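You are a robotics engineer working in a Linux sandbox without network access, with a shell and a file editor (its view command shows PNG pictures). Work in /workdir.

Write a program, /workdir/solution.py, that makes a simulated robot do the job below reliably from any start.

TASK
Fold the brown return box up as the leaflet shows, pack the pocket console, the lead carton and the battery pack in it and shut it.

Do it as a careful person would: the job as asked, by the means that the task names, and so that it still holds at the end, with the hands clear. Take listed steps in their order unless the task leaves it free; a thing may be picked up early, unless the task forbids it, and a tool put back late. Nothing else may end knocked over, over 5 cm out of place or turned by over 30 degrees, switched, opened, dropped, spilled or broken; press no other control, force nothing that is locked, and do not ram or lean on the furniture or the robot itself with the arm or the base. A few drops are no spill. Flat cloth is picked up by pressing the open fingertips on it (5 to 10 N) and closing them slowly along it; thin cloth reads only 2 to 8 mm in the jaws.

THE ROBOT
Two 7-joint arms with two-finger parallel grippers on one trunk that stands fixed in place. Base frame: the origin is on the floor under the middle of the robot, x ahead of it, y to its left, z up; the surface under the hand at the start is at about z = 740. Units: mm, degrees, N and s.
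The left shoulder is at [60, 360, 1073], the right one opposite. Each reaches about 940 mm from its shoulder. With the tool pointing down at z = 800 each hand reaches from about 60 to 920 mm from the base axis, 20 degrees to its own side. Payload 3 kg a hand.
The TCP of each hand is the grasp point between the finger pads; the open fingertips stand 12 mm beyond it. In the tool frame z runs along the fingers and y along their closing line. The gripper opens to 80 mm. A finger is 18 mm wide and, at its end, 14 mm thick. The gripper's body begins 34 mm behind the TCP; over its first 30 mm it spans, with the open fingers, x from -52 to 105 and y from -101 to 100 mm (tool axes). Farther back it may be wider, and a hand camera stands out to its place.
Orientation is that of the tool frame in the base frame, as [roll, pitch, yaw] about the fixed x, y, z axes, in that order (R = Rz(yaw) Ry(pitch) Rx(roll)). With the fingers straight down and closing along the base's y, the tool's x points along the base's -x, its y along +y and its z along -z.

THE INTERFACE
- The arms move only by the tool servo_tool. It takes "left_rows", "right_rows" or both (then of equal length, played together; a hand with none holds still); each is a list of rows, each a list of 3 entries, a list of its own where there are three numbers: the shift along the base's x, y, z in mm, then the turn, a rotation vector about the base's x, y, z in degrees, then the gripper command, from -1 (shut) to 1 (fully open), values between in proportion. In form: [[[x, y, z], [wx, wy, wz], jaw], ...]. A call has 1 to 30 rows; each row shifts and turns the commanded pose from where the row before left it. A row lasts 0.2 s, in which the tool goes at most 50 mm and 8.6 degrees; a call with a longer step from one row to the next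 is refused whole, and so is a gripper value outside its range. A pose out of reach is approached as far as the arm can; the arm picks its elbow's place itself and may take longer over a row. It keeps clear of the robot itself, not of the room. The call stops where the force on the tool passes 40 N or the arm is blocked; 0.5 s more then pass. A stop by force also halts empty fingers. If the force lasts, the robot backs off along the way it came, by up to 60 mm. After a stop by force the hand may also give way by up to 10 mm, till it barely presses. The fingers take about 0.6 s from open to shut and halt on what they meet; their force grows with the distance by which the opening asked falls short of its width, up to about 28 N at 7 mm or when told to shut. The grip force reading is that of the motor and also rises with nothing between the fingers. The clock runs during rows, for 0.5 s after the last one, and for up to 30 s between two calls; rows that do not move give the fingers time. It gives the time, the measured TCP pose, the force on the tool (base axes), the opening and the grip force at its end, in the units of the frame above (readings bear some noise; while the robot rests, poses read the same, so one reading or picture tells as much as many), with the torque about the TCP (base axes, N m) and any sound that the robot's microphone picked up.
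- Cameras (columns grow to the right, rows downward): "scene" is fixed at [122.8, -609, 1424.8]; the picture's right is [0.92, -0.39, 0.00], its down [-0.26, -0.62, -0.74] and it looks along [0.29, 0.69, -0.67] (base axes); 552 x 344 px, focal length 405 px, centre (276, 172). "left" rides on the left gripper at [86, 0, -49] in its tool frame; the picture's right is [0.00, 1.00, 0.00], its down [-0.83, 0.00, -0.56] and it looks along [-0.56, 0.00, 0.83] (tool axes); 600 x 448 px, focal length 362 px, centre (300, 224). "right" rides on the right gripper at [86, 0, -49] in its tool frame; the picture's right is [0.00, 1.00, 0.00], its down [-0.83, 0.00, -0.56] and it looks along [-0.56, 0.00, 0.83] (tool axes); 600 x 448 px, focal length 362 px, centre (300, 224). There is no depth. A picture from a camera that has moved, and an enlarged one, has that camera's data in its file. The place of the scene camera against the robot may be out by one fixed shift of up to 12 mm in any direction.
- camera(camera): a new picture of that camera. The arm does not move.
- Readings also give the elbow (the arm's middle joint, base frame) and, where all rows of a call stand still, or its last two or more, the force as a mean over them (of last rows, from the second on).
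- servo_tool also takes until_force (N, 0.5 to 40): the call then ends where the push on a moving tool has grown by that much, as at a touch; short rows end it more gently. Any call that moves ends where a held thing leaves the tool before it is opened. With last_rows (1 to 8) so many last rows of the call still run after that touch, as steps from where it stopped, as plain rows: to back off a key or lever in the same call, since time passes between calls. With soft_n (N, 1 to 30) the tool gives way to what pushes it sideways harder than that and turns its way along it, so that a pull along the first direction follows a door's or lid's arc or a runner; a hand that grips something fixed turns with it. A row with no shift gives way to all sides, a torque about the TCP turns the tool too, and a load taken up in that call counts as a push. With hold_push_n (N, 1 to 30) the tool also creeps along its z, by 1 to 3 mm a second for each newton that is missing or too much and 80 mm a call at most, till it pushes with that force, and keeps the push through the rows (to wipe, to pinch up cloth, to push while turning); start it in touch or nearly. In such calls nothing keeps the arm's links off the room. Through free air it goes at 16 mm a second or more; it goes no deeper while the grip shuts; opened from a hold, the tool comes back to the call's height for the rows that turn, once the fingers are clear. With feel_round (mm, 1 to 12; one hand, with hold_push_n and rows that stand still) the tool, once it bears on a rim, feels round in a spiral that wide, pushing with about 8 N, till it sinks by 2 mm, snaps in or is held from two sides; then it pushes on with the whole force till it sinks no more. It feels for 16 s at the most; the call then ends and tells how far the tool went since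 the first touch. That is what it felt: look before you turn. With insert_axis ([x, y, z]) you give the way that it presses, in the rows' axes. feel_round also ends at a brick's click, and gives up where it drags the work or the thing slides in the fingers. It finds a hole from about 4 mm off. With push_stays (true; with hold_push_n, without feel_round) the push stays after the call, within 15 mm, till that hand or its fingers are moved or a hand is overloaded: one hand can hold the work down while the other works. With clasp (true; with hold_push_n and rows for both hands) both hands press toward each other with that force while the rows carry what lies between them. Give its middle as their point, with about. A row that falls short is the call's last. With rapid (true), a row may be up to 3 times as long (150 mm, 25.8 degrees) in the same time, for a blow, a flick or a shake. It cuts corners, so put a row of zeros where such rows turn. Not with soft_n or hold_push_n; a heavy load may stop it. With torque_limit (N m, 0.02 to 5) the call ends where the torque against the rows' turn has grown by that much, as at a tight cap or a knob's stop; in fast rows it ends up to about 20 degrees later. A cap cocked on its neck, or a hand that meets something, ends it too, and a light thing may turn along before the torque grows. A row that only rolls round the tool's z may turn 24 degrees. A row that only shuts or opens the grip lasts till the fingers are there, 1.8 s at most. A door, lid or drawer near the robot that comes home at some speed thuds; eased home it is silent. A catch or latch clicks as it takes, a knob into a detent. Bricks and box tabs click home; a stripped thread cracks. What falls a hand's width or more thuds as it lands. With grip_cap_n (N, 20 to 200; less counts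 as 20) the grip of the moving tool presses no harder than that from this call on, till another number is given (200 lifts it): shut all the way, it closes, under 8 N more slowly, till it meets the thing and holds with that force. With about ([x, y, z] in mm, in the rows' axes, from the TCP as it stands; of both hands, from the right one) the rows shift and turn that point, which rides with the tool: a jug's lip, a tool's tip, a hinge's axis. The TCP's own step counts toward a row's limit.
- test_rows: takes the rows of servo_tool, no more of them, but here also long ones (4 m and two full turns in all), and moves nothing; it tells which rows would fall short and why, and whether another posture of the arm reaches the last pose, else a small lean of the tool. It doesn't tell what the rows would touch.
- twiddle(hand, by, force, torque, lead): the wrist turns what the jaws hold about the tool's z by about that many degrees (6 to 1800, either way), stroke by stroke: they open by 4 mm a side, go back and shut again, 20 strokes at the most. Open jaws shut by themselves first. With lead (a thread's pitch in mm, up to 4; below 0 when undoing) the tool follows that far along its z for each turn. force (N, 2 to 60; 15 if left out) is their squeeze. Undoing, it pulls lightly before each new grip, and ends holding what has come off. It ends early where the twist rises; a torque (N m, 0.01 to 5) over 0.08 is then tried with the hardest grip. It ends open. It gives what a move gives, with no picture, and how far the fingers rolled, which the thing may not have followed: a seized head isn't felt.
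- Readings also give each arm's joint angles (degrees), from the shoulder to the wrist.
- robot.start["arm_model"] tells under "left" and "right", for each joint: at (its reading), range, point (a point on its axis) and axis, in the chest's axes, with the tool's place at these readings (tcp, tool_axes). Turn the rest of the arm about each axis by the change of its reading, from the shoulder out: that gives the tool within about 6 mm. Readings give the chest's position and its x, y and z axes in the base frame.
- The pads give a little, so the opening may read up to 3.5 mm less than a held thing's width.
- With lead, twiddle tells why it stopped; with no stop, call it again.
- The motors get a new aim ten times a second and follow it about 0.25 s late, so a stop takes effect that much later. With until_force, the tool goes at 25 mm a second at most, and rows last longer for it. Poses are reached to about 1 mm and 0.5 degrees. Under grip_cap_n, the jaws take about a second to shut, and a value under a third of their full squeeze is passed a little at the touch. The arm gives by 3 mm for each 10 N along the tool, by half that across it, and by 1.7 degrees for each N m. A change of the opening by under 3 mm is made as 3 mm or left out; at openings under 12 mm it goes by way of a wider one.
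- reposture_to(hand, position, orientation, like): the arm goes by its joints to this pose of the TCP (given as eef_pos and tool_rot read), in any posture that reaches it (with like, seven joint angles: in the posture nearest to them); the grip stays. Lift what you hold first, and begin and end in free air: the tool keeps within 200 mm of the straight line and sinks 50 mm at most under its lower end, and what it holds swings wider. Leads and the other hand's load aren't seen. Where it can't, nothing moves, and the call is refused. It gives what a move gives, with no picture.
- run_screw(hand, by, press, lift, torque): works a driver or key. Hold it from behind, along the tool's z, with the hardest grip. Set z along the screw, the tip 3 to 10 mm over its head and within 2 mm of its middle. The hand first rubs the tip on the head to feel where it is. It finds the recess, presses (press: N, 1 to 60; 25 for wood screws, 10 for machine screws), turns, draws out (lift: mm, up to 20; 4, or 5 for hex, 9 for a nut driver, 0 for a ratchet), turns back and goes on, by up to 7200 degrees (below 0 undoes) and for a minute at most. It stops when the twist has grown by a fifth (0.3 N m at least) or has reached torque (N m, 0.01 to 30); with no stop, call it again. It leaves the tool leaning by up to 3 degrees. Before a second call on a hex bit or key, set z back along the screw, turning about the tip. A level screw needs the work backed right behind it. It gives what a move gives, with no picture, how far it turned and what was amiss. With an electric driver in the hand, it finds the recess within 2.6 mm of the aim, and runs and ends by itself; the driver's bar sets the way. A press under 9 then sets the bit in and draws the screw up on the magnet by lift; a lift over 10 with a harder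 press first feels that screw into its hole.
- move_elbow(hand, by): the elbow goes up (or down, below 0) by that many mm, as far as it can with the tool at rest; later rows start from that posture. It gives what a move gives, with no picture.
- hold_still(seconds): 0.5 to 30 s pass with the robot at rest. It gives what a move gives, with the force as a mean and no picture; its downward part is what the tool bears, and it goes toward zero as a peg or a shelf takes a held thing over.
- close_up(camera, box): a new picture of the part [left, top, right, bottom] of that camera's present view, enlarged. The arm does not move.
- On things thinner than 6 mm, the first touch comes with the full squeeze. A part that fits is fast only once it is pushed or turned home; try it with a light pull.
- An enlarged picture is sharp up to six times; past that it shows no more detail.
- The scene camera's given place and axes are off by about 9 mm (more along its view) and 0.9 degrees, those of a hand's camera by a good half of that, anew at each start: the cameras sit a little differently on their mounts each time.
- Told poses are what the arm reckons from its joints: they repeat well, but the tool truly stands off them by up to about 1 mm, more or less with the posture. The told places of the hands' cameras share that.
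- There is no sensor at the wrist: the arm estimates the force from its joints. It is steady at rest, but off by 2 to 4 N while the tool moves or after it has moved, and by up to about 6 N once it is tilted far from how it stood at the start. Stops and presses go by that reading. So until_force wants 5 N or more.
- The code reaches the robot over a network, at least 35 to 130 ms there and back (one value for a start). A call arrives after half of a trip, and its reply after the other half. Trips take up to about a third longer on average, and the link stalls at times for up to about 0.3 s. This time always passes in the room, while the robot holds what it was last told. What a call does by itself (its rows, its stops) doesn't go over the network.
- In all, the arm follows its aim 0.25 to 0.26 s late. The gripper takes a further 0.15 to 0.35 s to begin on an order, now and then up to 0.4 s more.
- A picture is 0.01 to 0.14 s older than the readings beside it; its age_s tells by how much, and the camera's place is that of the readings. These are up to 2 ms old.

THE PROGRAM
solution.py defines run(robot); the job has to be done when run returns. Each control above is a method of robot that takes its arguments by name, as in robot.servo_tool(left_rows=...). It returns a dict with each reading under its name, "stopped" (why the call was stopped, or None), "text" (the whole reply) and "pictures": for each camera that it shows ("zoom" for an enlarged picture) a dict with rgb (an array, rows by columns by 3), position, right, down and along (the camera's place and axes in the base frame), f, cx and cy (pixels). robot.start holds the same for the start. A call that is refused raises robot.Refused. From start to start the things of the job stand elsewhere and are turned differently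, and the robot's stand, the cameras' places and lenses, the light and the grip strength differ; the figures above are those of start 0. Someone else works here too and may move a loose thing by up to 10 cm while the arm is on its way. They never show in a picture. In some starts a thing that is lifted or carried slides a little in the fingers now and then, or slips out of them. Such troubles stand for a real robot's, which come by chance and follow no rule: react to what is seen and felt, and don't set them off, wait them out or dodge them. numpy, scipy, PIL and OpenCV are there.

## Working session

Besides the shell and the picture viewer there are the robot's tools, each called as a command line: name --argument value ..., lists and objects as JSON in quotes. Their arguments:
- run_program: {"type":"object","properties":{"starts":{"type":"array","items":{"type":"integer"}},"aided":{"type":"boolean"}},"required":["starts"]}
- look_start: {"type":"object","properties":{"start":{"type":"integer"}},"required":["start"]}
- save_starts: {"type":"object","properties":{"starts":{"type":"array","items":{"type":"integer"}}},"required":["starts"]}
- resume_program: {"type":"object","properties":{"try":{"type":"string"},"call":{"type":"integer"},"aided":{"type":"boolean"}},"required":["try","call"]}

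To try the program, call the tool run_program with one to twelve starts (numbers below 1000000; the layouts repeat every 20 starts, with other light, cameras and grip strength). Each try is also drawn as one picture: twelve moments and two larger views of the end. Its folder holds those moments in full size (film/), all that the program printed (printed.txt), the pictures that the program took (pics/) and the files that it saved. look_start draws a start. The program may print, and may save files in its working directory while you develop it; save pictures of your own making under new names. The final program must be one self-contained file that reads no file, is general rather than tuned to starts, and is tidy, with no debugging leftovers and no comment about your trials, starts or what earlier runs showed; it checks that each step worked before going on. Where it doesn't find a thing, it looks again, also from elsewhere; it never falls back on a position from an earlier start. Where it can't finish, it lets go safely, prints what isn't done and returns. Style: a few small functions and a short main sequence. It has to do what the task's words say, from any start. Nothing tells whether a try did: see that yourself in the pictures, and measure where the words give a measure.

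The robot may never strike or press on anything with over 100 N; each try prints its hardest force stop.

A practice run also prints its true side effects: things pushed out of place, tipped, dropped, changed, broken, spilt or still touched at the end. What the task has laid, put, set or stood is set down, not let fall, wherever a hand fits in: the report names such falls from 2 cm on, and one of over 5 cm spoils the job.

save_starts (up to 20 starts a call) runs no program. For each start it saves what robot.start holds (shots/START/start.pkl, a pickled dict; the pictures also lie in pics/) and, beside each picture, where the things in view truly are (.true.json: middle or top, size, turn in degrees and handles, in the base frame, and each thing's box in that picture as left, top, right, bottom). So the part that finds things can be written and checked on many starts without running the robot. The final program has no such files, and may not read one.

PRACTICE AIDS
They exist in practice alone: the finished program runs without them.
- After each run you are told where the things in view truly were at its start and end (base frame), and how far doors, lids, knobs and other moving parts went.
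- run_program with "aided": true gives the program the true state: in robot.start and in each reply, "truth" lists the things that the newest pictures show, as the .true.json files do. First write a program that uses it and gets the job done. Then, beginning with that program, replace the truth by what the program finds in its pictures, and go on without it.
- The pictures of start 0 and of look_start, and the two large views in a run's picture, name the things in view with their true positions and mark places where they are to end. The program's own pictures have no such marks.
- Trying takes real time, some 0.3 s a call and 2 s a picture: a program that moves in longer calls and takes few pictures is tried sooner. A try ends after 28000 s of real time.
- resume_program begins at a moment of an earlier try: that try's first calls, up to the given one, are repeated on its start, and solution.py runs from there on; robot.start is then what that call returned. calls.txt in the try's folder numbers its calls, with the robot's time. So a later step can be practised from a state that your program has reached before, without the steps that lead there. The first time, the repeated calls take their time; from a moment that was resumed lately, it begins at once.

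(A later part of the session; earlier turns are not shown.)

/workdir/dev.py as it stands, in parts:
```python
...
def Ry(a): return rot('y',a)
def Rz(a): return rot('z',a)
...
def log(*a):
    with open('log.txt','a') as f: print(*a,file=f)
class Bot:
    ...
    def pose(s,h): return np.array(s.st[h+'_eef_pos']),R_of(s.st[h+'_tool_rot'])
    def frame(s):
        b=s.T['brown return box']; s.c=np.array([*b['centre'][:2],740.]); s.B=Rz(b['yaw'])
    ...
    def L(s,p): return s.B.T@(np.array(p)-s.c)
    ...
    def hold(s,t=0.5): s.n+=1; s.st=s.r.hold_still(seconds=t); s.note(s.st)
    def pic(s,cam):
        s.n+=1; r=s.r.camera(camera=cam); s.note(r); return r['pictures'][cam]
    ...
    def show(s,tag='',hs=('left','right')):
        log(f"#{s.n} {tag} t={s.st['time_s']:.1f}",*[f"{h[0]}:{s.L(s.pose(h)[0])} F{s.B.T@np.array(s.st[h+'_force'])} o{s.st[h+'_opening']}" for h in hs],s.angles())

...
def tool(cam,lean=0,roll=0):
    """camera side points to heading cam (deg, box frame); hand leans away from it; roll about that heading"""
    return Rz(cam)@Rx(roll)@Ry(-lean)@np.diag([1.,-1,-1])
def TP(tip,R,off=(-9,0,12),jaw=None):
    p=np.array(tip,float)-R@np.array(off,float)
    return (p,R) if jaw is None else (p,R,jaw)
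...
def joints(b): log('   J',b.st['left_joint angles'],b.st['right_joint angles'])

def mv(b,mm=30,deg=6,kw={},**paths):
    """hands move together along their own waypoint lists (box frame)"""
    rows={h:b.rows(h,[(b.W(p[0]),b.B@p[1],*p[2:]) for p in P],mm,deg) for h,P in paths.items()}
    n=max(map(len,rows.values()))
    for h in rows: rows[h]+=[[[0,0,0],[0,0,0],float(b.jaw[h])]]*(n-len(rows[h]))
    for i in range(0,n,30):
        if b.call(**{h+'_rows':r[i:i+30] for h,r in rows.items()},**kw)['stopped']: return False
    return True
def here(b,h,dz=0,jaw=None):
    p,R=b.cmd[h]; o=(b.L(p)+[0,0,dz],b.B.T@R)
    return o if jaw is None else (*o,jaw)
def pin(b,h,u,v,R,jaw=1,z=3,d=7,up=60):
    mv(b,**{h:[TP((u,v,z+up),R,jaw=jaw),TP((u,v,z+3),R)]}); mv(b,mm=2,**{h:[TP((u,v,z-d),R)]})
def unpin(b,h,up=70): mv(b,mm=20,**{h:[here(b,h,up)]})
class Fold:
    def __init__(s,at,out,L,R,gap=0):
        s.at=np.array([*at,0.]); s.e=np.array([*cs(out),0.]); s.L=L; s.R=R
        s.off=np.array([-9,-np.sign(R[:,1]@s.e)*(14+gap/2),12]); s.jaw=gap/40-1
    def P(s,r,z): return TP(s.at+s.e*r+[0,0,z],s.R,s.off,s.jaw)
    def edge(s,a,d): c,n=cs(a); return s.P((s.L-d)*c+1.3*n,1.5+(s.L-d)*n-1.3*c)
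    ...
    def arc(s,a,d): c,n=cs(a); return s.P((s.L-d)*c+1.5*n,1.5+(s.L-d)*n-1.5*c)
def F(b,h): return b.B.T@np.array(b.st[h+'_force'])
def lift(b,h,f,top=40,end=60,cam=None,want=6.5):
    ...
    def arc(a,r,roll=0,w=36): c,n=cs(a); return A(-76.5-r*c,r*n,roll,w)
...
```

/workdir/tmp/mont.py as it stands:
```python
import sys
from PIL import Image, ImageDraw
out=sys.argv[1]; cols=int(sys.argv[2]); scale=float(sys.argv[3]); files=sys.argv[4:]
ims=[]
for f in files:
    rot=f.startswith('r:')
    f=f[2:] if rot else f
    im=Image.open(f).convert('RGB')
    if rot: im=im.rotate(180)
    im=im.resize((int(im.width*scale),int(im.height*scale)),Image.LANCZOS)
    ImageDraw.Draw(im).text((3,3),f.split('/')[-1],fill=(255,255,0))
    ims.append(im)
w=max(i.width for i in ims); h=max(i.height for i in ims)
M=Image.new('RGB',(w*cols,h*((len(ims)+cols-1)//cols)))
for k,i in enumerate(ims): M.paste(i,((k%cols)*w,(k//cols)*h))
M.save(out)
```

resume_program --try "runs/032_start5" --call 219 --aided true

```text
start 5: the program ran to its end; ended at 339 s after 6 calls; force stops 1, the hardest at 40 N; side effects: parcel lid is still touched; picture: runs/033_start5/film.png
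truly, at the start (base frame, mm): brown return box middle [469.0, 63.0, 741.0], turned -12.0 degrees; pocket console middle [431.0, -269.0, 757.0], turned -72.0 degrees; brown return box inside top [469.0, 65.0, 743.0], turned -12.0 degrees; lead carton middle [518.0, -245.0, 758.0], turned -79.0 degrees; battery pack middle [600.0, -223.0, 756.0], turned -69.0 degrees; order board middle [508.0, -248.0, 744.0], turned -75.0 degrees; brown return box front wall middle [448.0, -37.0, 741.0], turned to -0.0 degrees (shut 90.0, open 0.0); brown return box back wall middle [491.0, 163.0, 741.0], turned to -0.0 degrees (shut 90.0, open 0.0); brown return box right side middle [589.0, 38.0, 741.0], turned to 0.0 degrees (shut 90.0, open 0.0); brown return box wall top middle [442.0, -65.0, 741.0], turned to -0.0 degrees (shut 90.0, open 0.0); brown return box left side middle [350.0, 89.0, 741.0], turned to 0.0 degrees (shut 90.0, open 0.0); brown return box right front ear middle [567.0, -62.0, 741.0], turned to -0.0 degrees (shut 90.0, open 0.0); brown return box right back ear middle [610.0, 137.0, 741.0], turned to 0.0 degrees (shut 90.0, open 0.0); brown return box inner wall middle [436.0, -93.0, 741.0], turned to -0.0 degrees (shut 90.0, open 0.0); brown return box left front ear middle [328.0, -11.0, 741.0], turned to -0.0 degrees (shut 90.0, open 0.0); brown return box left back ear middle [371.0, 188.0, 741.0], turned to 0.0 degrees (shut 90.0, open 0.0)
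truly, at the end (base frame, mm): brown return box middle [479.0, 51.0, 742.0], turned -6.0 degrees; brown return box inside top [479.0, 52.0, 743.0], turned -6.0 degrees; brown return box lid middle [500.0, 249.0, 741.0], turned to 0.0 degrees (shut 90.0, open 0.0); brown return box right lid wing middle [611.0, 241.0, 742.0], turned to 0.1 degrees (shut 90.0, open 0.0); brown return box back wall middle [490.0, 153.0, 742.0], turned to -0.0 degrees (shut 90.0, open 0.0); brown return box lid flap middle [509.0, 334.0, 757.0], turned to 48.4 degrees (shut 90.0, open 0.0); brown return box left lid wing middle [389.0, 264.0, 742.0], turned to 0.1 degrees (shut 90.0, open 0.0); brown return box left back ear middle [419.0, 135.0, 767.0], turned to 80.3 degrees (shut 90.0, open 0.0); brown return box right back ear middle [555.0, 122.0, 767.0], turned to 78.4 degrees (shut 90.0, open 0.0); box leaflet middle [826.0, 234.0, 873.0], turned -77.0 degrees; brown return box left side middle [383.0, 61.0, 767.0], turned to 89.9 degrees (shut 90.0, open 0.0); brown return box right side middle [575.0, 41.0, 767.0], turned to 89.9 degrees (shut 90.0, open 0.0)
truly, parts that move: brown return box front wall turns from 90 (shut) to 0 (open) degrees: -0 at the start, -0 to 89.5 on the way, 89.5 at the end; brown return box back wall turns from 90 (shut) to 0 (open) degrees: -0 at the start, -0.1 to -0 on the way, -0 at the end; brown return box right side turns from 90 (shut) to 0 (open) degrees: 0 at the start, 0 to 89.9 on the way, 89.9 at the end; brown return box wall top turns from 90 (shut) to 0 (open) degrees: -0 at the start, -0 to 85.4 on the way, 85.4 at the end; brown return box left side turns from 90 (shut) to 0 (open) degrees: 0 at the start, 0 to 89.9 on the way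, 89.9 at the end; brown return box right front ear turns from 90 (shut) to 0 (open) degrees: -0 at the start, -0 to -0 on the way, -0 at the end; brown return box right back ear turns from 90 (shut) to 0 (open) degrees: 0 at the start, 0 to 78.4 on the way, 78.4 at the end; brown return box inner wall turns from 90 (shut) to 0 (open) degrees: -0 at the start, -0 to 93.8 on the way, 93.8 at the end
```

```bash
cd /workdir; ./l2; ./pm 4 2 1
```

```text
/workdir/runs/033_start5
#1 start t=327.8 l:[-55.8 353.3 127.2] F[-1.4  0.3 -1.6] o0.0 r:[ 29.7 203.9  16.8] F[ 1.8 -0.2 13.3] o59.9 fl=48 | [479.0, 51.0, 742.0] y-6.0 t0
#4 pinned t=332.4 l:[-55.9 353.3 127.2] F[-1.3  0.7 -1.3] o0.0 r:[ -2.2 177.6  16.8] F[-2.  -2.7 17.9] o79.8 fl=48 | [479.0, 51.0, 742.0] y-6.0 t0
  TXT stopped in row 4 (left hand): the force on the tool passed its limit at 40 N (the readings are from after the stop); the commanded pose is now the measured one
#6 STOPPED t=338.8 l:[159.2 204.1  45.2] F[ 0.7 -0.2 -1.5] o0.0 r:[ -2.  177.9  17.1] F[-0.1  0.3  3.3] o79.8 fl=48 | [479.0, 51.0, 742.0] y-6.0 t0
```

```bash
cd /workdir; ls runs/033_start5/film; python3 tmp/mont.py tmp/m.png 2 1 $(ls runs/033_start5/film/*.png | tail -4)
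```

```text
00_284s.png
01_284s.png
02_301s.png
03_301s.png
04_318s.png
05_318s.png
06_328s.png
07_328s.png
08_328s.png
09_328s.png
10_339s.png
11_339s.png
```

View /workdir/tmp/m.png

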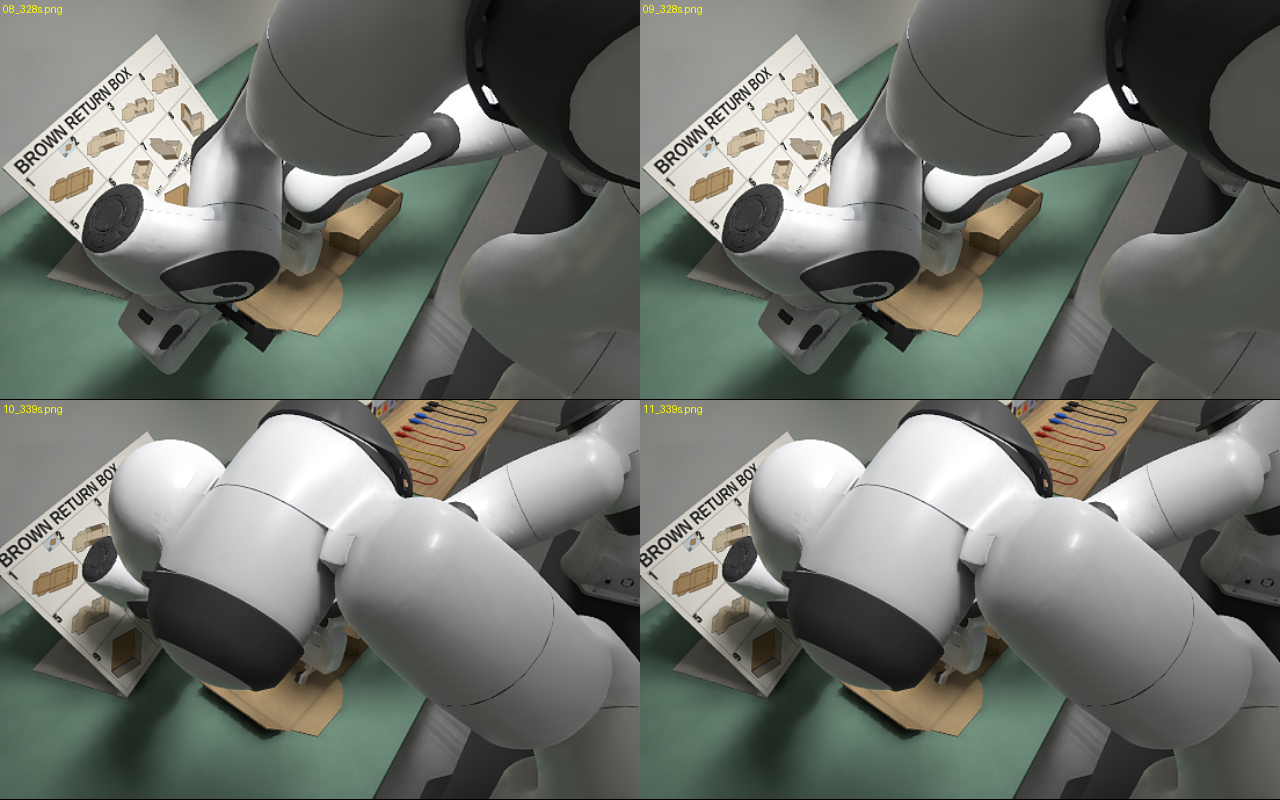

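```bash
cd /workdir; cat tmp/lay2.py | head -60; python3 - <<'E'
import json,glob
for s in range(20):
    T={}
    for f in glob.glob(f'shots/{s}/**/*.true.json',recursive=True):
        for t in json.load(open(f))['things']: T[t['name']]=t
    print(s,{k:v for k,v in T.get('box leaflet',{}).items() if k not in('name','box')}, [ (k,T[k]['centre'][:2]) for k in T if not k.startswith(('brown','box leaflet','order','pocket','lead','battery','goal'))])
E
```

```text
import json,numpy as np,cv2,sys,glob
sys.path.insert(0,'tmp'); from ortho import ortho
tiles=[]
for s in range(20):
    T={}
    for f in glob.glob(f'shots/{s}/pics/*.true.json'):
        for t in json.load(open(f))['things']: T[t['name']]=t
    res=4; acc=None
    for cam in ('scene','left','right'):
        p=f'shots/{s}/pics/000_{cam}'
        o=ortho(p,(0,0),-90,740,-800,600,100,1100,res)
        J=json.load(open(p+'.json'))
        U,V=np.meshgrid(np.arange(-800,600,res),np.arange(1100,100,-res))
        d=(np.stack([V,-U,V*0+740],-1)-J['position'])@J['along']; o[d<=0]=0
        h=cv2.cvtColor(o,cv2.COLOR_BGR2HSV); g=(h[...,0]>35)&(h[...,0]<90)&(h[...,1]>35)
        if acc is None: acc=o; G=g
        else: m=(g&~G)|(acc.sum(-1)==0); acc[m]=o[m]; G|=g
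    px=lambda x,y:(int((-y+800)/res),int((1100-x)/res))
    for x in range(200,1100,100): cv2.line(acc,px(x,800),px(x,770),(255,255,255))
    for y in range(-500,800,100): cv2.line(acc,px(100,y),px(130 if y else 170,y),(255,255,255))
    out=[s]
    for n in ('order board','box leaflet','brown return box'):
        if n in T:
            t=T[n]; a=np.radians(t['yaw']); R=np.array([[np.cos(a),-np.sin(a)],[np.sin(a),np.cos(a)]])
            c=np.array(t['centre'][:2])+np.array([[1,1],[1,-1],[-1,-1],[-1,1]])*np.array(t['size'][:2])/2@R.T
            cv2.polylines(acc,[np.array([px(*q) for q in c])],True,(255,0,255))
            out.append(f"{n[-6:]} x{c[:,0].min():.0f}..{c[:,0].max():.0f} y{c[:,1].min():.0f}..{c[:,1].max():.0f}")
    G=cv2.morphologyEx(G.astype('u1'),cv2.MORPH_OPEN,np.ones((5,5)))>0
    out.append(f"green x>{np.percentile(V[G],.3):.0f} y<{np.percentile(-U[G],99.8):.0f}")
    print(*out,sep=' | '); cv2.putText(acc,str(s),(5,20),0,.6,(0,255,255),2); tiles.append(acc)
cv2.imwrite('tmp/m.png',np.vstack([np.hstack(tiles[i:i+4]) for i in range(0,20,4)]))
0 {'centre': [769.0, 80.0, 873.0], 'size': [420.0, 193.0, 265.0], 'yaw': -90.0, 'tilt': 0, 'foot_top_z': [740.0, 1005.0]} [('yellow cloth', [749.0, -363.0])]
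1 {} []
2 {} []
3 {} []
4 {} []
5 {} []
6 {'centre': [874.0, 36.0, 873.0], 'size': [420.0, 193.0, 265.0], 'yaw': -80.0, 'tilt': 0, 'foot_top_z': [740.0, 1005.0]} []
7 {} [('red power lead', [726.0, -474.0])]
8 {'centre': [840.0, 252.0, 873.0], 'size': [420.0, 193.0, 265.0], 'yaw': -76.0, 'tilt': 0, 'foot_top_z': [740.0, 1005.0]} [('yellow cloth', [749.0, -213.0])]
9 {} [('yellow cloth', [799.0, -264.0]), ('red power lead', [626.0, -474.0]), ('red power plug', [740.0, -498.0])]
10 {} [('red power lead', [626.0, -624.0])]
11 {} []
12 {'centre': [798.0, 67.0, 873.0], 'size': [420.0, 193.0, 265.0], 'yaw': -110.0, 'tilt': 0, 'foot_top_z': [740.0, 1005.0]} [('red power lead', [577.0, -524.0]), ('yellow cloth', [749.0, -313.0]), ('red power plug', [690.0, -548.0])]
13 {} []
14 {'centre': [731.0, 131.0, 873.0], 'size': [420.0, 193.0, 265.0], 'yaw': -87.0, 'tilt': 0, 'foot_top_z': [740.0, 1005.0]} [('yellow cloth', [749.0, -413.0]), ('red power lead', [577.0, -624.0])]
15 {'centre': [845.0, 230.0, 873.0], 'size': [420.0, 193.0, 265.0], 'yaw': -90.0, 'tilt': 0, 'foot_top_z': [740.0, 1005.0]} [('yellow cloth', [799.0, -313.0])]
16 {'centre': [805.0, 169.0, 873.0], 'size': [420.0, 193.0, 265.0], 'yaw': -75.0, 'tilt': 0, 'foot_top_z': [740.0, 1005.0]} [('yellow cloth', [749.0, -314.0])]
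17 {} []
18 {} []
19 {} [('red power lead', [626.0, -474.0]), ('yellow cloth', [799.0, -264.0])]
```

```bash
cd /workdir; python3 tmp/lay2.py | cut -c1-150; cat tmp/ortho.py; cat shots/0/pics/000_scene.json
```

```text
0 |  board x280..484 y-362..-56 | eaflet x672..866 y-130..290 | rn box x305..527 y28..220 | green x>256 y<760
1 |  board x486..690 y-497..-191 | rn box x336..536 y-45..117 | green x>280 y<708
2 |  board x503..681 y-292..2 | rn box x470..704 y99..345 | green x>384 y<797
3 |  board x522..808 y-309..5 | rn box x517..721 y161..327 | green x>440 y<800
4 |  board x344..574 y-281..31 | rn box x353..585 y153..361 | green x>232 y<796
5 |  board x353..663 y-357..-139 | rn box x359..579 y-32..158 | green x>256 y<600
6 |  board x320..520 y-491..-187 | eaflet x742..1006 y-188..260 | rn box x390..594 y-80..86 | green x>312 y<688
7 |  board x420..722 y-298..-102 | rn box x457..677 y131..321 | green x>404 y<796
8 |  board x471..663 y-269..31 | eaflet x696..984 y25..479 | rn box x301..531 y84..286 | green x>252 y<800
9 |  board x422..652 y-326..-14 | rn box x324..548 y60..256 | green x>292 y<800
10 |  board x368..684 y-445..-161 | rn box x397..635 y-33..183 | green x>292 y<672
11 |  board x482..800 y-305..-45 | rn box x424..662 y103..321 | green x>404 y<792
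12 |  board x285..603 y-357..-91 | eaflet x635..961 y-163..297 | rn box x371..607 y27..239 | green x>256 y<800
13 | rn box x358..564 y165..335 | green x>264 y<796
14 |  board x474..624 y-490..-210 | eaflet x624..838 y-84..346 | rn box x324..566 y-43..181 | green x>268 y<800
15 |  board x378..694 y-308..-64 | eaflet x748..942 y20..440 | rn box x421..655 y39..249 | green x>300 y<800
16 |  board x445..605 y-375..-89 | eaflet x657..953 y-59..397 | rn box x355..593 y73..289 | green x>240 y<764
17 |  board x280..594 y-416..-128 | rn box x366..580 y8..190 | green x>240 y<736
18 |  board x445..761 y-341..-63 | rn box x434..638 y122..288 | green x>420 y<800
19 |  board x339..655 y-261..-13 | rn box x391..633 y82..306 | green x>304 y<764
import json,numpy as np,cv2,sys
def ortho(path,c,yaw,z,u0,u1,v0,v1,res):
    J=json.load(open(path+'.json')); im=cv2.imread(path+'.png')
    a=np.radians(yaw); U,V=np.meshgrid(np.arange(u0,u1,res),np.arange(v1,v0,-res))
    P=np.stack([c[0]+U*np.cos(a)-V*np.sin(a),c[1]+U*np.sin(a)+V*np.cos(a),np.full_like(U,z,dtype=float)],-1)-J['position']
    d=P@J['along']; x=P@J['right']/d*J['f']+J['cx']-.5; y=P@J['down']/d*J['f']+J['cy']-.5
    return cv2.remap(im,x.astype('f4'),y.astype('f4'),cv2.INTER_CUBIC)
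if __name__=='__main__':
    P='runs/004_start0/pics/'
    o=ortho(P+'020_left',(416,124),-12.8,742.5,-170,170,-210,340,0.5)
    cv2.imwrite('tmp/o.png',np.hstack([o,ortho(P+'030_left',(416,124),-12.8,742.5,-170,170,-210,340,0.5)]))
{"position": [122.8, -609.0, 1424.8], "right": [0.9225, -0.3861, 0.0], "down": [-0.2585, -0.6177, -0.7427], "along": [0.2867, 0.6851, -0.6696], "f": 405.0, "cx": 276.0, "cy": 172.0, "age_s": 0.092}
```

View /workdir/tmp/m.png

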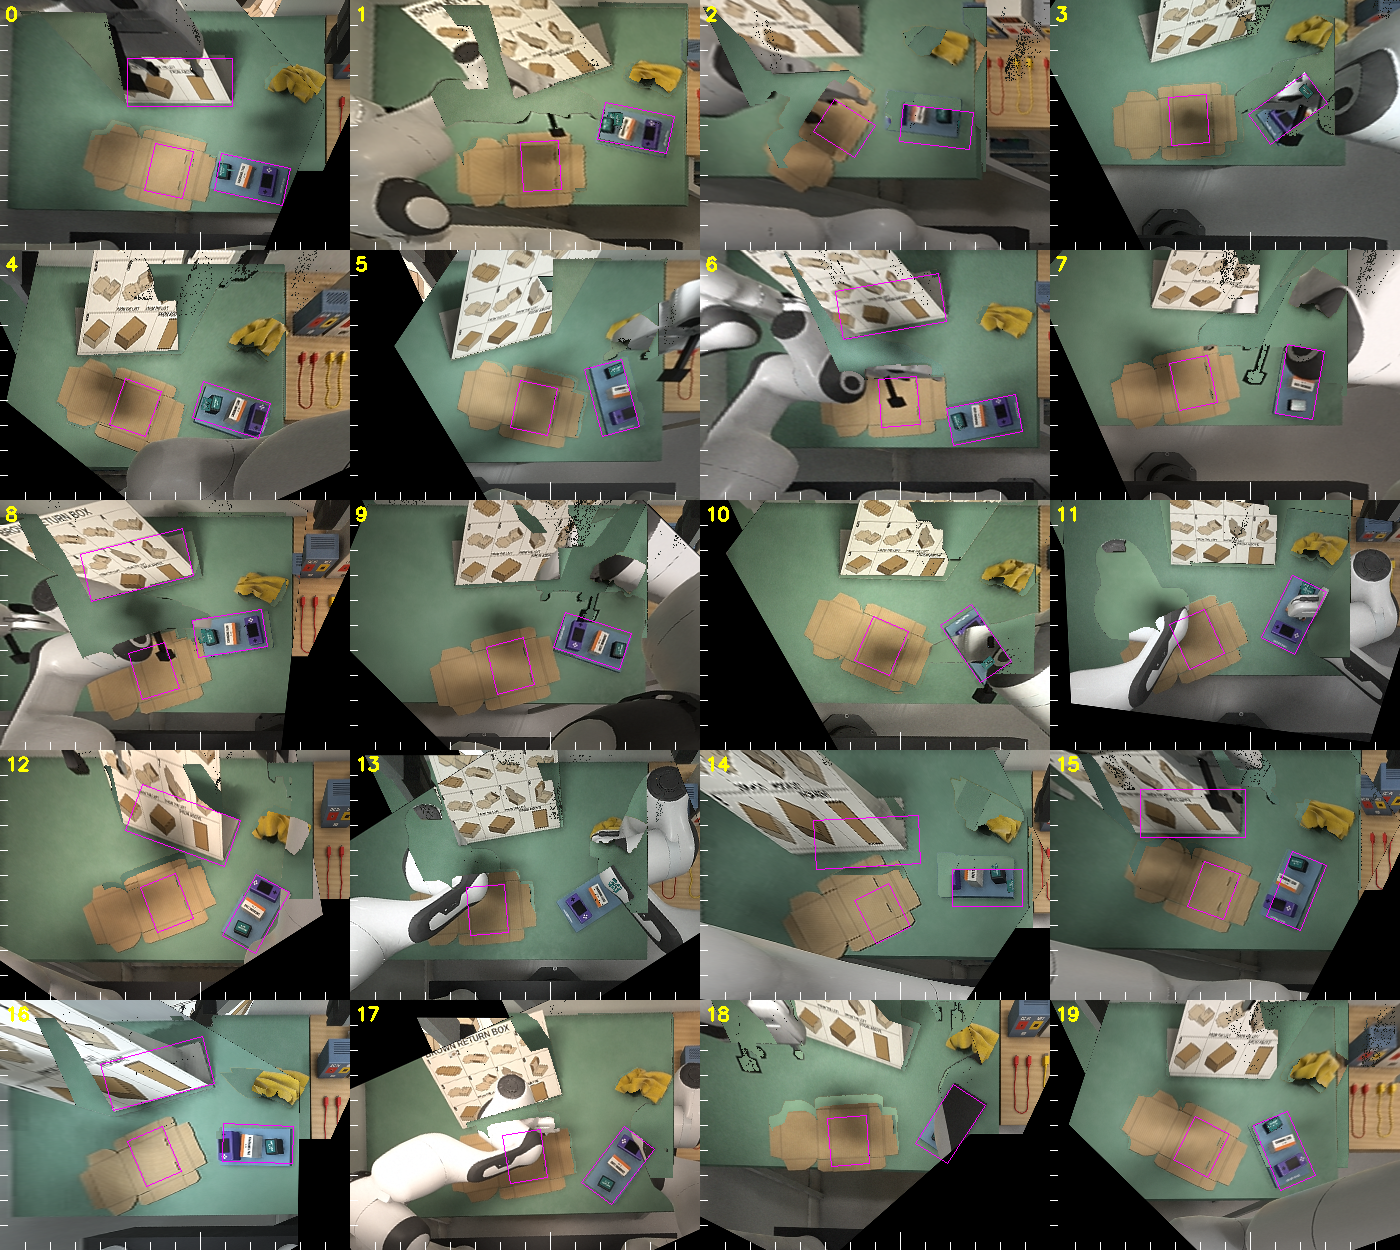

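```bash
cd /workdir; python3 - <<'E'
s=open('dev.py').read()
s=s.replace("s.off=np.array([-9,-np.sign(R[:,1]@s.e)*(14+gap/2),12]); s.jaw=gap/40-1","s.off=np.array([-9,-np.sign(R[:,1]@s.e)*(14+gap/2),12]); s.jaw=gap/40-1\n        if abs(R[:,1]@s.e)<.5: s.off=np.array([-9*np.sign(R[:,0]@s.e),0,12])")
open('dev.py','w').write(s)
E
cat > solution.py <<'E'
import sys; sys.path.insert(0,'/workdir')
from dev import *
RL=tool(-90,30); RR=tool(90,30)
def run(robot):
    b=Bot(robot); b.pic('scene'); b.frame(); b.show('start')
    b.cmd['right']=(b.cmd['right'][0]-[0,0,5],b.cmd['right'][1])
    unpin(b,'right',20); pin(b,'right',-30,190,RR,jaw=1,d=9,up=20); b.show('pinned')
    fR=Fold((91.5,215),0,45,tool(180),gap=20); fL=Fold((-91.5,195),180,45,RR)
    mv(b,left=[TP((130,330,150),tool(180)),fR.P(60,100)])
    lift(b,'left',fR,cam='scene'); mv(b,mm=15,left=[fR.P(60,40),fR.P(60,110)]); unpin(b,'right',100)
    b.pic('scene'); b.frame(); b.show('far rest')
    mv(b,right=[fL.P(55,100)]); pin(b,'left',0,215,RL,up=80); b.show('pinned')
    lift(b,'right',fL,cam='scene'); mv(b,mm=15,right=[fL.P(60,40),fL.P(60,60)]); unpin(b,'left',100)
    b.pic('scene'); b.frame(); b.show('near rest')
    fR=Fold((91.5,212),0,45,tool(180,20),gap=30); fL=Fold((-91.5,197),180,45,RR)
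    mv(b,left=[fR.P(60,100),fR.P(56,12)],right=[fL.P(60,60),fL.P(56,12)])
    for A in (np.arange(20,61,10),np.arange(70,121,10),np.arange(130,151,10)):
        mv(b,mm=6,left=[fR.arc(a,9) for a in A],right=[fL.arc(a,9) for a in A]); b.pic('scene'); b.show(f'sq{A[-1]}')
    b.hold(6); b.pic('scene'); b.show('held')
    A=np.arange(140,69,-10); mv(b,mm=10,left=[fR.arc(a,9) for a in A],right=[fL.arc(a,9) for a in A])
    mv(b,left=[fR.P(30,110)],right=[fL.P(30,110)]); b.pic('scene'); b.pic('left'); b.pic('right'); b.show('rest'); joints(b)
E
```

```text
(no output)
```

resume_program --try "runs/032_start5" --call 219 --aided true

```text
start 5: the program ran to its end; ended at 414 s after 60 calls; force stops 0; side effects: none; picture: runs/034_start5/film.png
truly, at the start (base frame, mm): brown return box middle [469.0, 63.0, 741.0], turned -12.0 degrees; pocket console middle [431.0, -269.0, 757.0], turned -72.0 degrees; brown return box inside top [469.0, 65.0, 743.0], turned -12.0 degrees; lead carton middle [518.0, -245.0, 758.0], turned -79.0 degrees; battery pack middle [600.0, -223.0, 756.0], turned -69.0 degrees; order board middle [508.0, -248.0, 744.0], turned -75.0 degrees; brown return box front wall middle [448.0, -37.0, 741.0], turned to -0.0 degrees (shut 90.0, open 0.0); brown return box back wall middle [491.0, 163.0, 741.0], turned to -0.0 degrees (shut 90.0, open 0.0); brown return box right side middle [589.0, 38.0, 741.0], turned to 0.0 degrees (shut 90.0, open 0.0); brown return box wall top middle [442.0, -65.0, 741.0], turned to -0.0 degrees (shut 90.0, open 0.0); brown return box left side middle [350.0, 89.0, 741.0], turned to 0.0 degrees (shut 90.0, open 0.0); brown return box right front ear middle [567.0, -62.0, 741.0],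 turned to -0.0 degrees (shut 90.0, open 0.0); brown return box right back ear middle [610.0, 137.0, 741.0], turned to 0.0 degrees (shut 90.0, open 0.0); brown return box inner wall middle [436.0, -93.0, 741.0], turned to -0.0 degrees (shut 90.0, open 0.0); brown return box left front ear middle [328.0, -11.0, 741.0], turned to -0.0 degrees (shut 90.0, open 0.0); brown return box left back ear middle [371.0, 188.0, 741.0], turned to 0.0 degrees (shut 90.0, open 0.0)
truly, at the end (base frame, mm): brown return box middle [483.0, 50.0, 742.0], turned -7.0 degrees; brown return box right lid wing middle [618.0, 238.0, 742.0], turned to 0.3 degrees (shut 90.0, open 0.0); brown return box left lid wing middle [398.0, 264.0, 749.0], turned to 23.9 degrees (shut 90.0, open 0.0); box leaflet middle [811.0, 234.0, 873.0], turned -75.0 degrees; brown return box right back ear middle [560.0, 121.0, 767.0], turned to 78.4 degrees (shut 90.0, open 0.0); brown return box lid middle [507.0, 248.0, 741.0], turned to 0.0 degrees (shut 90.0, open 0.0); brown return box lid flap middle [517.0, 333.0, 757.0], turned to 48.3 degrees (shut 90.0, open 0.0); brown return box back wall middle [495.0, 152.0, 742.0], turned to -0.0 degrees (shut 90.0, open 0.0)
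truly, parts that move: brown return box front wall turns from 90 (shut) to 0 (open) degrees: -0 at the start, -0 to -0 on the way, -0 at the end; brown return box back wall turns from 90 (shut) to 0 (open) degrees: -0 at the start, -0 to -0 on the way, -0 at the end; brown return box right side turns from 90 (shut) to 0 (open) degrees: 0 at the start, 0 to 89.9 on the way, 89.9 at the end; brown return box wall top turns from 90 (shut) to 0 (open) degrees: -0 at the start, -0 to 85.4 on the way, 85.4 at the end; brown return box left side turns from 90 (shut) to 0 (open) degrees: 0 at the start, 0 to 89.9 on the way, 89.9 at the end; brown return box right front ear turns from 90 (shut) to 0 (open) degrees: -0 at the start, -0 to -0 on the way, -0 at the end; brown return box right back ear turns from 90 (shut) to 0 (open) degrees: 0 at the start, 0 to 78.4 on the way, 78.4 at the end; brown return box inner wall turns from 90 (shut) to 0 (open) degrees: -0 at the start, -0 to 93.8 on the way, 93.8 at the end
```

```bash
cd /workdir; ./l2 200; ./pm 2 2 1
```

```text
/workdir/runs/034_start5
#1 start t=327.8 l:[-55.8 353.3 127.2] F[-1.4  0.3 -1.6] o0.0 r:[ 29.7 203.9  16.8] F[ 1.8 -0.2 13.3] o59.9 fl=48 | [479.0, 51.0, 742.0] y-6.0 t0
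#4 pinned t=332.4 l:[-55.9 353.3 127.2] F[-1.1  1.  -1.1] o0.0 r:[-31.7 193.   16.8] F[-4.9 -3.5 17.9] o79.5 fl=48 | [479.0, 51.0, 742.0] y-6.0 t0
#8 preload3 t=339.8 l:[144.3 214.7  12.7] F[ 5.3 -1.1  2.4] o20.2 r:[-31.6 193.2  16.8] F[-4.8 -3.2 18.3] o79.5 fl=48 | [479.0, 51.0, 742.0] y-6.0 t0
#9 preload5 t=340.7 l:[143.6 215.7  12.7] F[ 8.7 -0.4  0.4] o20.2 r:[-32.  193.5  16.8] F[-4.6 -3.  16.2] o79.8 fl=48 | [479.0, 51.0, 742.0] y-6.0 t0
#11 lifted10 t=342.9 l:[141.3 215.4  19.2] F[-0.  1.  0.] o19.9 wR=1 fl=48 | [479.0, 52.0, 742.0] y-6.0 t0
#13 lifted20 t=344.5 l:[139.7 215.4  25.8] F[ 1.   0.4 -0.4] o19.9 wR=1 fl=48 | [479.0, 52.0, 742.0] y-6.0 t0
#15 lifted30 t=346.1 l:[136.6 215.7  31.6] F[ 0.2  1.5 -0.3] o19.9 wR=1 fl=48 | [479.0, 52.0, 742.0] y-6.0 t0
#17 lifted40 t=347.7 l:[133.2 215.6  37.7] F[-0.4  1.1 -0.8] o19.9 wR=1 fl=48 | [479.0, 52.0, 742.0] y-6.0 t0
#19 released t=349.7 l:[154.4 215.   13.2] F[-0.3  1.4  0.1] o19.9 wR=1 fl=48 | [479.0, 52.0, 742.0] y-6.0 t0
#20 raised t=353.6 l:[120.8 215.7  45.9] F[ 0.9  1.9 -0.7] o19.9 fl=48 | [479.0, 52.0, 742.0] y-6.0 t0
#23 far rest t=357.7 l:[161.8 214.4 122.1] F[-0.2  1.2 -1. ] o19.9 r:[-32.3 191.2 108.5] F[1.6 0.2 1.6] o79.8 fl=48 | [479.0, 52.0, 742.0] y-6.0 t0
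#26 pinned t=366.1 l:[  0.9 214.1  17.8] F[-5.2 -0.2 21.6] o79.8 r:[-162.9  197.8  114.3] F[-0.2  2.   2. ] o0.0 fl=48 | [479.0, 52.0, 742.0] y-6.0 t0
#29 preload3 t=370.3 l:[  1.  214.1  17.8] F[-5.3 -0.1 21.4] o79.8 r:[-149.8  197.1   14.7] F[1.2 0.9 1.5] o0.0 fl=48 | [479.0, 52.0, 742.0] y-6.0 t0
#30 preload5 t=371.2 l:[  1.  214.1  17.8] F[-5.  -0.3 21.2] o79.8 r:[-148.7  197.7   15.1] F[-1.4  1.5  3.2] o0.0 fl=48 | [479.0, 52.0, 742.0] y-6.0 t0
#31 preload7 t=372.1 l:[  1.  214.1  17.8] F[-4.9 -0.2 21.2] o79.8 r:[-148.4  197.7   15.1] F[-5.   1.3  5.6] o0.0 fl=48 | [479.0, 52.0, 742.0] y-6.0 t0
#32 preload9 t=372.9 l:[  1.5 214.3  18. ] F[-2.7  0.5 20.9] o79.8 r:[-147.3  197.6   14.8] F[-8.1 -0.2  6.5] o0.0 fl=48 | [480.0, 52.0, 742.0] y-6.0 t0
#34 lifted10 t=374.4 r:[-146.5  198.    20.1] F[-5.1 -1.   0.6] o0.0 wL=7 fl=48 | [480.0, 52.0, 742.0] y-6.0 t0
#36 lifted20 t=376.0 r:[-145.4  198.    25.2] F[-4.9 -0.   0. ] o0.0 wL=14 fl=48 | [480.0, 52.0, 742.0] y-6.0 t0
#38 lifted30 t=377.8 r:[-143.3  198.    31.5] F[-5.2  0.9 -1.6] o0.0 wL=22 fl=48 | [480.0, 52.0, 742.0] y-6.0 t0
#40 lifted40 t=379.4 r:[-140.1  197.8   37.4] F[-4.5  1.6  1.2] o0.0 wL=30 fl=48 | [480.0, 52.0, 742.0] y-6.0 t0
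#42 released t=381.4 r:[-160.9  197.2   16.1] F[-0.9  1.2  3.3] o0.0 wL=10 fl=48 | [480.0, 52.0, 742.0] y-6.0 t0
#43 raised t=385.2 r:[-129.2  197.9   48.8] F[-2.9 -0.4  3.6] o0.0 wL=55 fl=48 | [480.0, 52.0, 742.0] y-6.0 t0
#46 near rest t=388.9 l:[ -0.6 213.4 110.4] F[-1.6  0.9 -1.4] o80.1 r:[-168.3  197.3   74.8] F[1.4 0.9 1.5] o0.0 wL=24 fl=48 | [480.0, 52.0, 742.0] y-6.0 t0
#49 sq60 t=397.3 l:[124.5 213.   40. ] F[ 0.7  1.  -1.3] o29.4 r:[-126.1  200.3   46.9] F[0.6 0.4 1.6] o0.0 wL=24 fl=48 | [483.0, 50.0, 742.0] y-7.0 t0
#51 sq120 t=400.5 l:[ 88.3 212.4  42. ] F[0.4 0.5 1.5] o29.4 r:[-90.7 199.7  48.3] F[ 0.  -0.4  1.6] o0.0 wL=24 fl=48 | [483.0, 50.0, 742.0] y-7.0 t0
#53 sq150 t=402.6 l:[ 74.5 212.4  28.6] F[0.9 0.8 1.3] o29.4 r:[-76.5 199.8  35.2] F[ 0.4 -0.6  2.3] o0.0 wL=24 fl=48 | [483.0, 50.0, 742.0] y-7.0 t0
#55 held t=409.4 l:[ 74.6 212.5  28.8] F[0.8 0.8 1.4] o29.4 r:[-76.5 199.7  35.1] F[-0.1 -0.3  2.6] o0.0 wL=24 fl=48 | [483.0, 50.0, 742.0] y-7.0 t0
#60 rest t=413.3 l:[135.6 212.5 118. ] F[0.  0.9 0.3] o29.4 r:[-137.1  199.6  124.1] F[0.3 1.9 1.8] o0.0 wL=24 fl=48 | [483.0, 50.0, 742.0] y-7.0 t0
   J [-25.3, 42.1, 41.8, 99.9, -25.8, 70.0, 20.9] [112.4, 52.3, -54.7, 105.5, 91.9, 39.9, 100.9]
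```

```bash
cd /workdir; cat > solution.py <<'E'
import sys; sys.path.insert(0,'/workdir')
from dev import *
RL=tool(-90,30); RR=tool(90,30)
def ang(b,k): return b.T['brown return box '+k]['now'] if 'brown return box '+k in b.seen else None
def run(robot):
    b=Bot(robot); b.pic('scene'); b.frame(); b.show('start')
    R=tool(180)
    mv(b,left=[here(b,'left',100),TP((0,300,200),RL,jaw=-1)],right=[TP((0,-73,120),R,(0,0,0),0),TP((0,-73,40),R,(0,0,0),0)])
    mv(b,right=[here(b,'right',0,-1)]); b.show('pinched')
    b.c=np.array([380.,20,740]); b.B=Rz(0)
    mv(b,mm=10,deg=2,right=[TP((0,-73,40),R,(0,0,0))]); mv(b,right=[here(b,'right',0,0)]); mv(b,right=[here(b,'right',100)])
    b.pic('scene'); b.show('dragged')
    pin(b,'right',-20,185,RR,d=8,up=130); b.pic('scene'); b.show('pinned')
    for name,R,off,jaw,z in (('xface',tool(180),(9,0,12),-.5,-1),('back',RL,(-9,14,12),-1,0),('back-1',RL,(-9,14,12),-1,-1),('pad',Ry(2.5)@RL,(-9,-40,12),1,-1)):
        if name!='xface': off=(off[0],off[1]*np.sign(-R[0,1]),12)
        P=lambda r,z:TP((91.5+r,222,z),R,off,jaw)
        mv(b,left=[P(54,70),P(54,5)]); mv(b,mm=3,left=[P(53,z),P(49,z)]); f0=F(b,'left'); log(name,f0)
        for d in (3,5,7,9):
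            mv(b,mm=3,left=[P(45-d,z)]); 
            if F(b,'left')[0]-f0[0]>8: break
        b.show(f'preload{d}',['left'])
        for h in (2,4,6,9):
            mv(b,mm=1,left=[P(45-d-h*h/90,h)]); b.pic('left'); log('  h',h,b.L(b.pose('left')[0]+b.pose('left')[1]@off),F(b,'left'),ang(b,'right lid wing'))
        mv(b,mm=10,left=[P(54,9),P(54,70)])
E
```

```text
(no output)
```

resume_program --try "runs/031_start5" --call 184 --aided true

```text
start 5: the program ran to its end; ended at 287 s after 2 calls; force stops 1, the hardest at 72 N; side effects: none; picture: runs/035_start5/film.png
truly, at the start (base frame, mm): brown return box middle [469.0, 63.0, 741.0], turned -12.0 degrees; pocket console middle [431.0, -269.0, 757.0], turned -72.0 degrees; brown return box inside top [469.0, 65.0, 743.0], turned -12.0 degrees; lead carton middle [518.0, -245.0, 758.0], turned -79.0 degrees; battery pack middle [600.0, -223.0, 756.0], turned -69.0 degrees; order board middle [508.0, -248.0, 744.0], turned -75.0 degrees; brown return box front wall middle [448.0, -37.0, 741.0], turned to -0.0 degrees (shut 90.0, open 0.0); brown return box back wall middle [491.0, 163.0, 741.0], turned to -0.0 degrees (shut 90.0, open 0.0); brown return box right side middle [589.0, 38.0, 741.0], turned to 0.0 degrees (shut 90.0, open 0.0); brown return box wall top middle [442.0, -65.0, 741.0], turned to -0.0 degrees (shut 90.0, open 0.0); brown return box left side middle [350.0, 89.0, 741.0], turned to 0.0 degrees (shut 90.0, open 0.0); brown return box right front ear middle [567.0, -62.0, 741.0], turned to -0.0 degrees (shut 90.0, open 0.0); brown return box right back ear middle [610.0, 137.0, 741.0], turned to 0.0 degrees (shut 90.0, open 0.0); brown return box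 inner wall middle [436.0, -93.0, 741.0], turned to -0.0 degrees (shut 90.0, open 0.0); brown return box left front ear middle [328.0, -11.0, 741.0], turned to -0.0 degrees (shut 90.0, open 0.0); brown return box left back ear middle [371.0, 188.0, 741.0], turned to 0.0 degrees (shut 90.0, open 0.0)
truly, at the end (base frame, mm): brown return box middle [470.0, 55.0, 742.0], turned -8.0 degrees; pocket console middle [431.0, -269.0, 757.0], turned -72.0 degrees; brown return box inside top [471.0, 57.0, 743.0], turned -8.0 degrees; lead carton middle [518.0, -245.0, 758.0], turned -79.0 degrees; battery pack middle [600.0, -223.0, 756.0], turned -69.0 degrees; brown return box wall top middle [460.0, -18.0, 793.0], turned to 85.4 degrees (shut 90.0, open 0.0); brown return box left back ear middle [413.0, 142.0, 767.0], turned to 80.3 degrees (shut 90.0, open 0.0); brown return box right back ear middle [549.0, 123.0, 767.0], turned to 78.4 degrees (shut 90.0, open 0.0); brown return box inner wall middle [461.0, -14.0, 768.0], turned to 93.8 degrees (shut 90.0, open 0.0); brown return box left side middle [375.0, 68.0, 767.0], turned to 89.9 degrees (shut 90.0, open 0.0); brown return box right side middle [566.0, 41.0, 767.0], turned to 89.9 degrees (shut 90.0, open 0.0); brown return box front wall middle [460.0, -21.0, 767.0], turned to 89.5 degrees (shut 90.0, open 0.0); brown return box back wall middle [485.0, 156.0, 742.0], turned to -0.1 degrees (shut 90.0, open 0.0); brown return box lid middle [498.0, 252.0, 741.0], turned to 0.1 degrees (shut 90.0, open 0.0); order board middle [508.0, -248.0, 744.0], turned -75.0 degrees; brown return box left lid wing middle [388.0, 271.0, 742.0], turned to 0.1 degrees (shut 90.0, open 0.0)
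truly, parts that move: brown return box front wall turns from 90 (shut) to 0 (open) degrees: -0 at the start, -0 to 89.5 on the way, 89.5 at the end; brown return box back wall turns from 90 (shut) to 0 (open) degrees: -0 at the start, -0.1 to -0 on the way, -0.1 at the end; brown return box right side turns from 90 (shut) to 0 (open) degrees: 0 at the start, 0 to 89.9 on the way, 89.9 at the end; brown return box wall top turns from 90 (shut) to 0 (open) degrees: -0 at the start, -0 to 85.4 on the way, 85.4 at the end; brown return box left side turns from 90 (shut) to 0 (open) degrees: 0 at the start, 0 to 89.9 on the way, 89.9 at the end; brown return box right front ear turns from 90 (shut) to 0 (open) degrees: -0 at the start, -0 to -0 on the way, -0 at the end; brown return box right back ear turns from 90 (shut) to 0 (open) degrees: 0 at the start, 0 to 78.4 on the way, 78.4 at the end; brown return box inner wall turns from 90 (shut) to 0 (open) degrees: -0 at the start, -0 to 93.8 on the way, 93.8 at the end
```

```bash
cd /workdir; ./l2 200; ./pm 16 4 .6
```

```text
/workdir/runs/035_start5
#1 start t=284.0 l:[ 0.1 20.2 81.9] F[-0.5  1.3 -2. ] o28.0 r:[  -9.2 -200.3  161.4] F[-1.3 -0.4  2.5] o0.0 | [470.0, 55.0, 742.0] y-8.0 t0
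  TXT stopped in row 3 (right hand): the force on the tool passed its limit at 72 N (the readings are from after the stop) (hand on the other arm); the commanded pose is now the measured one
#2 STOPPED t=286.9 l:[ -1.8  24.9 112.6] F[ 0.3  4.2 -3.3] o28.0 r:[  -7.8 -165.3  152.9] F[-3.4 -2.5  5.7] o40.0 | [470.0, 55.0, 742.0] y-8.0 t0
```

```bash
cd /workdir; python3 - <<'E'
s=open('solution.py').read()
s=s.replace("mv(b,left=[here(b,'left',100),TP((0,300,200),RL,jaw=-1)],right=","mv(b,left=[here(b,'left',100),TP((0,300,200),RL,jaw=-1)])\n    mv(b,right=")
open('solution.py','w').write(s)
E
```

```text
(no output)
```

resume_program --try "runs/031_start5" --call 184 --aided true

```text
start 5: the program ran to its end; ended at 372 s after 71 calls; force stops 0; side effects: parcel lid is still touched; picture: runs/036_start5/film.png
truly, at the start (base frame, mm): brown return box middle [469.0, 63.0, 741.0], turned -12.0 degrees; pocket console middle [431.0, -269.0, 757.0], turned -72.0 degrees; brown return box inside top [469.0, 65.0, 743.0], turned -12.0 degrees; lead carton middle [518.0, -245.0, 758.0], turned -79.0 degrees; battery pack middle [600.0, -223.0, 756.0], turned -69.0 degrees; order board middle [508.0, -248.0, 744.0], turned -75.0 degrees; brown return box front wall middle [448.0, -37.0, 741.0], turned to -0.0 degrees (shut 90.0, open 0.0); brown return box back wall middle [491.0, 163.0, 741.0], turned to -0.0 degrees (shut 90.0, open 0.0); brown return box right side middle [589.0, 38.0, 741.0], turned to 0.0 degrees (shut 90.0, open 0.0); brown return box wall top middle [442.0, -65.0, 741.0], turned to -0.0 degrees (shut 90.0, open 0.0); brown return box left side middle [350.0, 89.0, 741.0], turned to 0.0 degrees (shut 90.0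, open 0.0); brown return box right front ear middle [567.0, -62.0, 741.0], turned to -0.0 degrees (shut 90.0, open 0.0); brown return box right back ear middle [610.0, 137.0, 741.0], turned to 0.0 degrees (shut 90.0, open 0.0); brown return box inner wall middle [436.0, -93.0, 741.0], turned to -0.0 degrees (shut 90.0, open 0.0); brown return box left front ear middle [328.0, -11.0, 741.0], turned to -0.0 degrees (shut 90.0, open 0.0); brown return box left back ear middle [371.0, 188.0, 741.0], turned to 0.0 degrees (shut 90.0, open 0.0)
truly, at the end (base frame, mm): brown return box middle [380.0, 22.0, 742.0], turned 1.0 degrees; pocket console middle [431.0, -269.0, 757.0], turned -72.0 degrees; lead carton middle [518.0, -245.0, 758.0], turned -79.0 degrees; battery pack middle [600.0, -223.0, 756.0], turned -69.0 degrees; brown return box lid middle [378.0, 222.0, 741.0], turned to 0.0 degrees (shut 90.0, open 0.0); brown return box right lid wing middle [489.0, 226.0, 741.0], turned to 0.0 degrees (shut 90.0, open 0.0); brown return box back wall middle [379.0, 125.0, 741.0], turned to -0.0 degrees (shut 90.0, open 0.0); brown return box left lid wing middle [266.0, 224.0, 742.0], turned to 0.1 degrees (shut 90.0, open 0.0); brown return box lid flap middle [377.0, 314.0, 742.0], turned to 0.0 degrees (shut 90.0, open 0.0); brown return box left side middle [283.0, 21.0, 767.0], turned to 89.9 degrees (shut 90.0, open 0.0); brown return box right side middle [476.0, 23.0, 767.0], turned to 89.9 degrees (shut 90.0, open 0.0); box leaflet middle [797.0, 230.0, 873.0], turned -75.0 degrees
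truly, parts that move: brown return box front wall turns from 90 (shut) to 0 (open) degrees: -0 at the start, -0 to 89.6 on the way, 89.5 at the end; brown return box back wall turns from 90 (shut) to 0 (open) degrees: -0 at the start, -0.2 to -0 on the way, -0 at the end; brown return box right side turns from 90 (shut) to 0 (open) degrees: 0 at the start, 0 to 89.9 on the way, 89.9 at the end; brown return box wall top turns from 90 (shut) to 0 (open) degrees: -0 at the start, -0 to 85.4 on the way, 84.4 at the end; brown return box left side turns from 90 (shut) to 0 (open) degrees: 0 at the start, 0 to 89.9 on the way, 89.9 at the end; brown return box right front ear turns from 90 (shut) to 0 (open) degrees: -0 at the start, -0 to -0 on the way, -0 at the end; brown return box right back ear turns from 90 (shut) to 0 (open) degrees: 0 at the start, 0 to 78.4 on the way, 78.4 at the end; brown return box inner wall turns from 90 (shut) to 0 (open) degrees: -0 at the start, -0 to 95.3 on the way, 94.8 at the end
```

```bash
cd /workdir; ./l2 200; ./pm 16 4 .6
```

```text
/workdir/runs/036_start5
#1 start t=284.0 l:[ 0.1 20.2 81.9] F[-0.5  1.3 -2. ] o28.0 r:[  -9.2 -200.3  161.4] F[-1.3 -0.4  2.5] o0.0 | [470.0, 55.0, 742.0] y-8.0 t0
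#4 pinched t=291.5 l:[  0.5 298.6 215. ] F[-0.9  0.8 -0.8] o0.0 r:[  0.3 -72.6  39.9] F[-0.4  0.6 -0.6] o9.5 | [470.0, 57.0, 742.0] y-8.0 t0
#8 dragged t=296.7 l:[132.1 330.7 214.9] F[-0.4  0.6 -0.7] o0.0 r:[ -0.3 -72.4 140. ] F[-0.2  1.9  0.8] o39.5 | [380.0, 21.0, 742.0] y0.0 t0
#11 pinned t=303.6 l:[131.8 330.5 215.2] F[-0.9  0.8 -0.2] o0.0 r:[-19.4 186.5  16.9] F[-2.  -1.9 17.6] o79.8 | [380.0, 21.0, 742.0] y0.0 t0
xface [3.6 0.7 3.4]
#17 preload9 t=313.6 l:[141.2 223.2  12.5] F[10.9  2.1  0.6] o19.9 | [379.0, 21.0, 742.0] y0.0 t0
  h 2 [132.2 223.    2.1] [10.6  3.2 -1.9] 2.4
  h 4 [132.2 222.9   4.5] [10.8  3.4 -2.8] 5.5
  h 6 [127.6 222.1   5.6] [-0.7  0.2 -0.6] 1.0
  h 9 [127.2 221.9   8.5] [-0.6  0.1 -1. ] 1.0
back [1.3 0.9 2.3]
#32 preload9 t=331.9 l:[145.2 221.1  15.2] F[10.1  1.6 -0.6] o0.0 wR=1 | [379.0, 22.0, 742.0] y0.0 t0
  h 2 [131.3 223.    2.1] [10.4  2.1 -1.5] 3.1
  h 4 [130.8 223.    3.7] [ 9.1  2.2 -1.6] 5.9
  h 6 [130.  223.3   5.9] [ 9.   2.4 -1.9] 8.7
  h 9 [129.2 223.    9. ] [ 7.4  2.2 -3.7] 13.1
back-1 [2.3 1.2 1.2]
#47 preload9 t=347.3 l:[145.2 221.4  15.2] F[10.4 -0.1 -0.9] o0.0 | [379.0, 22.0, 742.0] y0.0 t0
  h 2 [131.  222.8   2.2] [10.8  0.9 -1.6] 2.7
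  h 4 [130.9 223.2   4. ] [ 9.5  0.6 -2.3] 5.2
  h 6 [130.4 223.1   6.6] [ 8.8  0.1 -2.8] 8.3
  h 9 [130.1 223.2   8.4] [ 8.8  0.3 -3.2] 11.1
pad [2.9 0.4 2.7]
#62 preload9 t=362.9 l:[ 92.9 221.3  16.7] F[11.4  1.   0.6] o80.1 | [380.0, 22.0, 742.0] y0.0 t0
  h 2 [132.  223.5   2.9] [ 9.1  1.7 -2.9] 3.1
  h 4 [131.5 223.5   5.3] [ 9.2  2.7 -3.3] 6.1
  h 6 [131.6 223.6   6.5] [ 9.1  2.4 -3.9] 8.2
  h 9 [130.9 223.5   9.4] [ 9.1  2.  -4.4] 11.8
```

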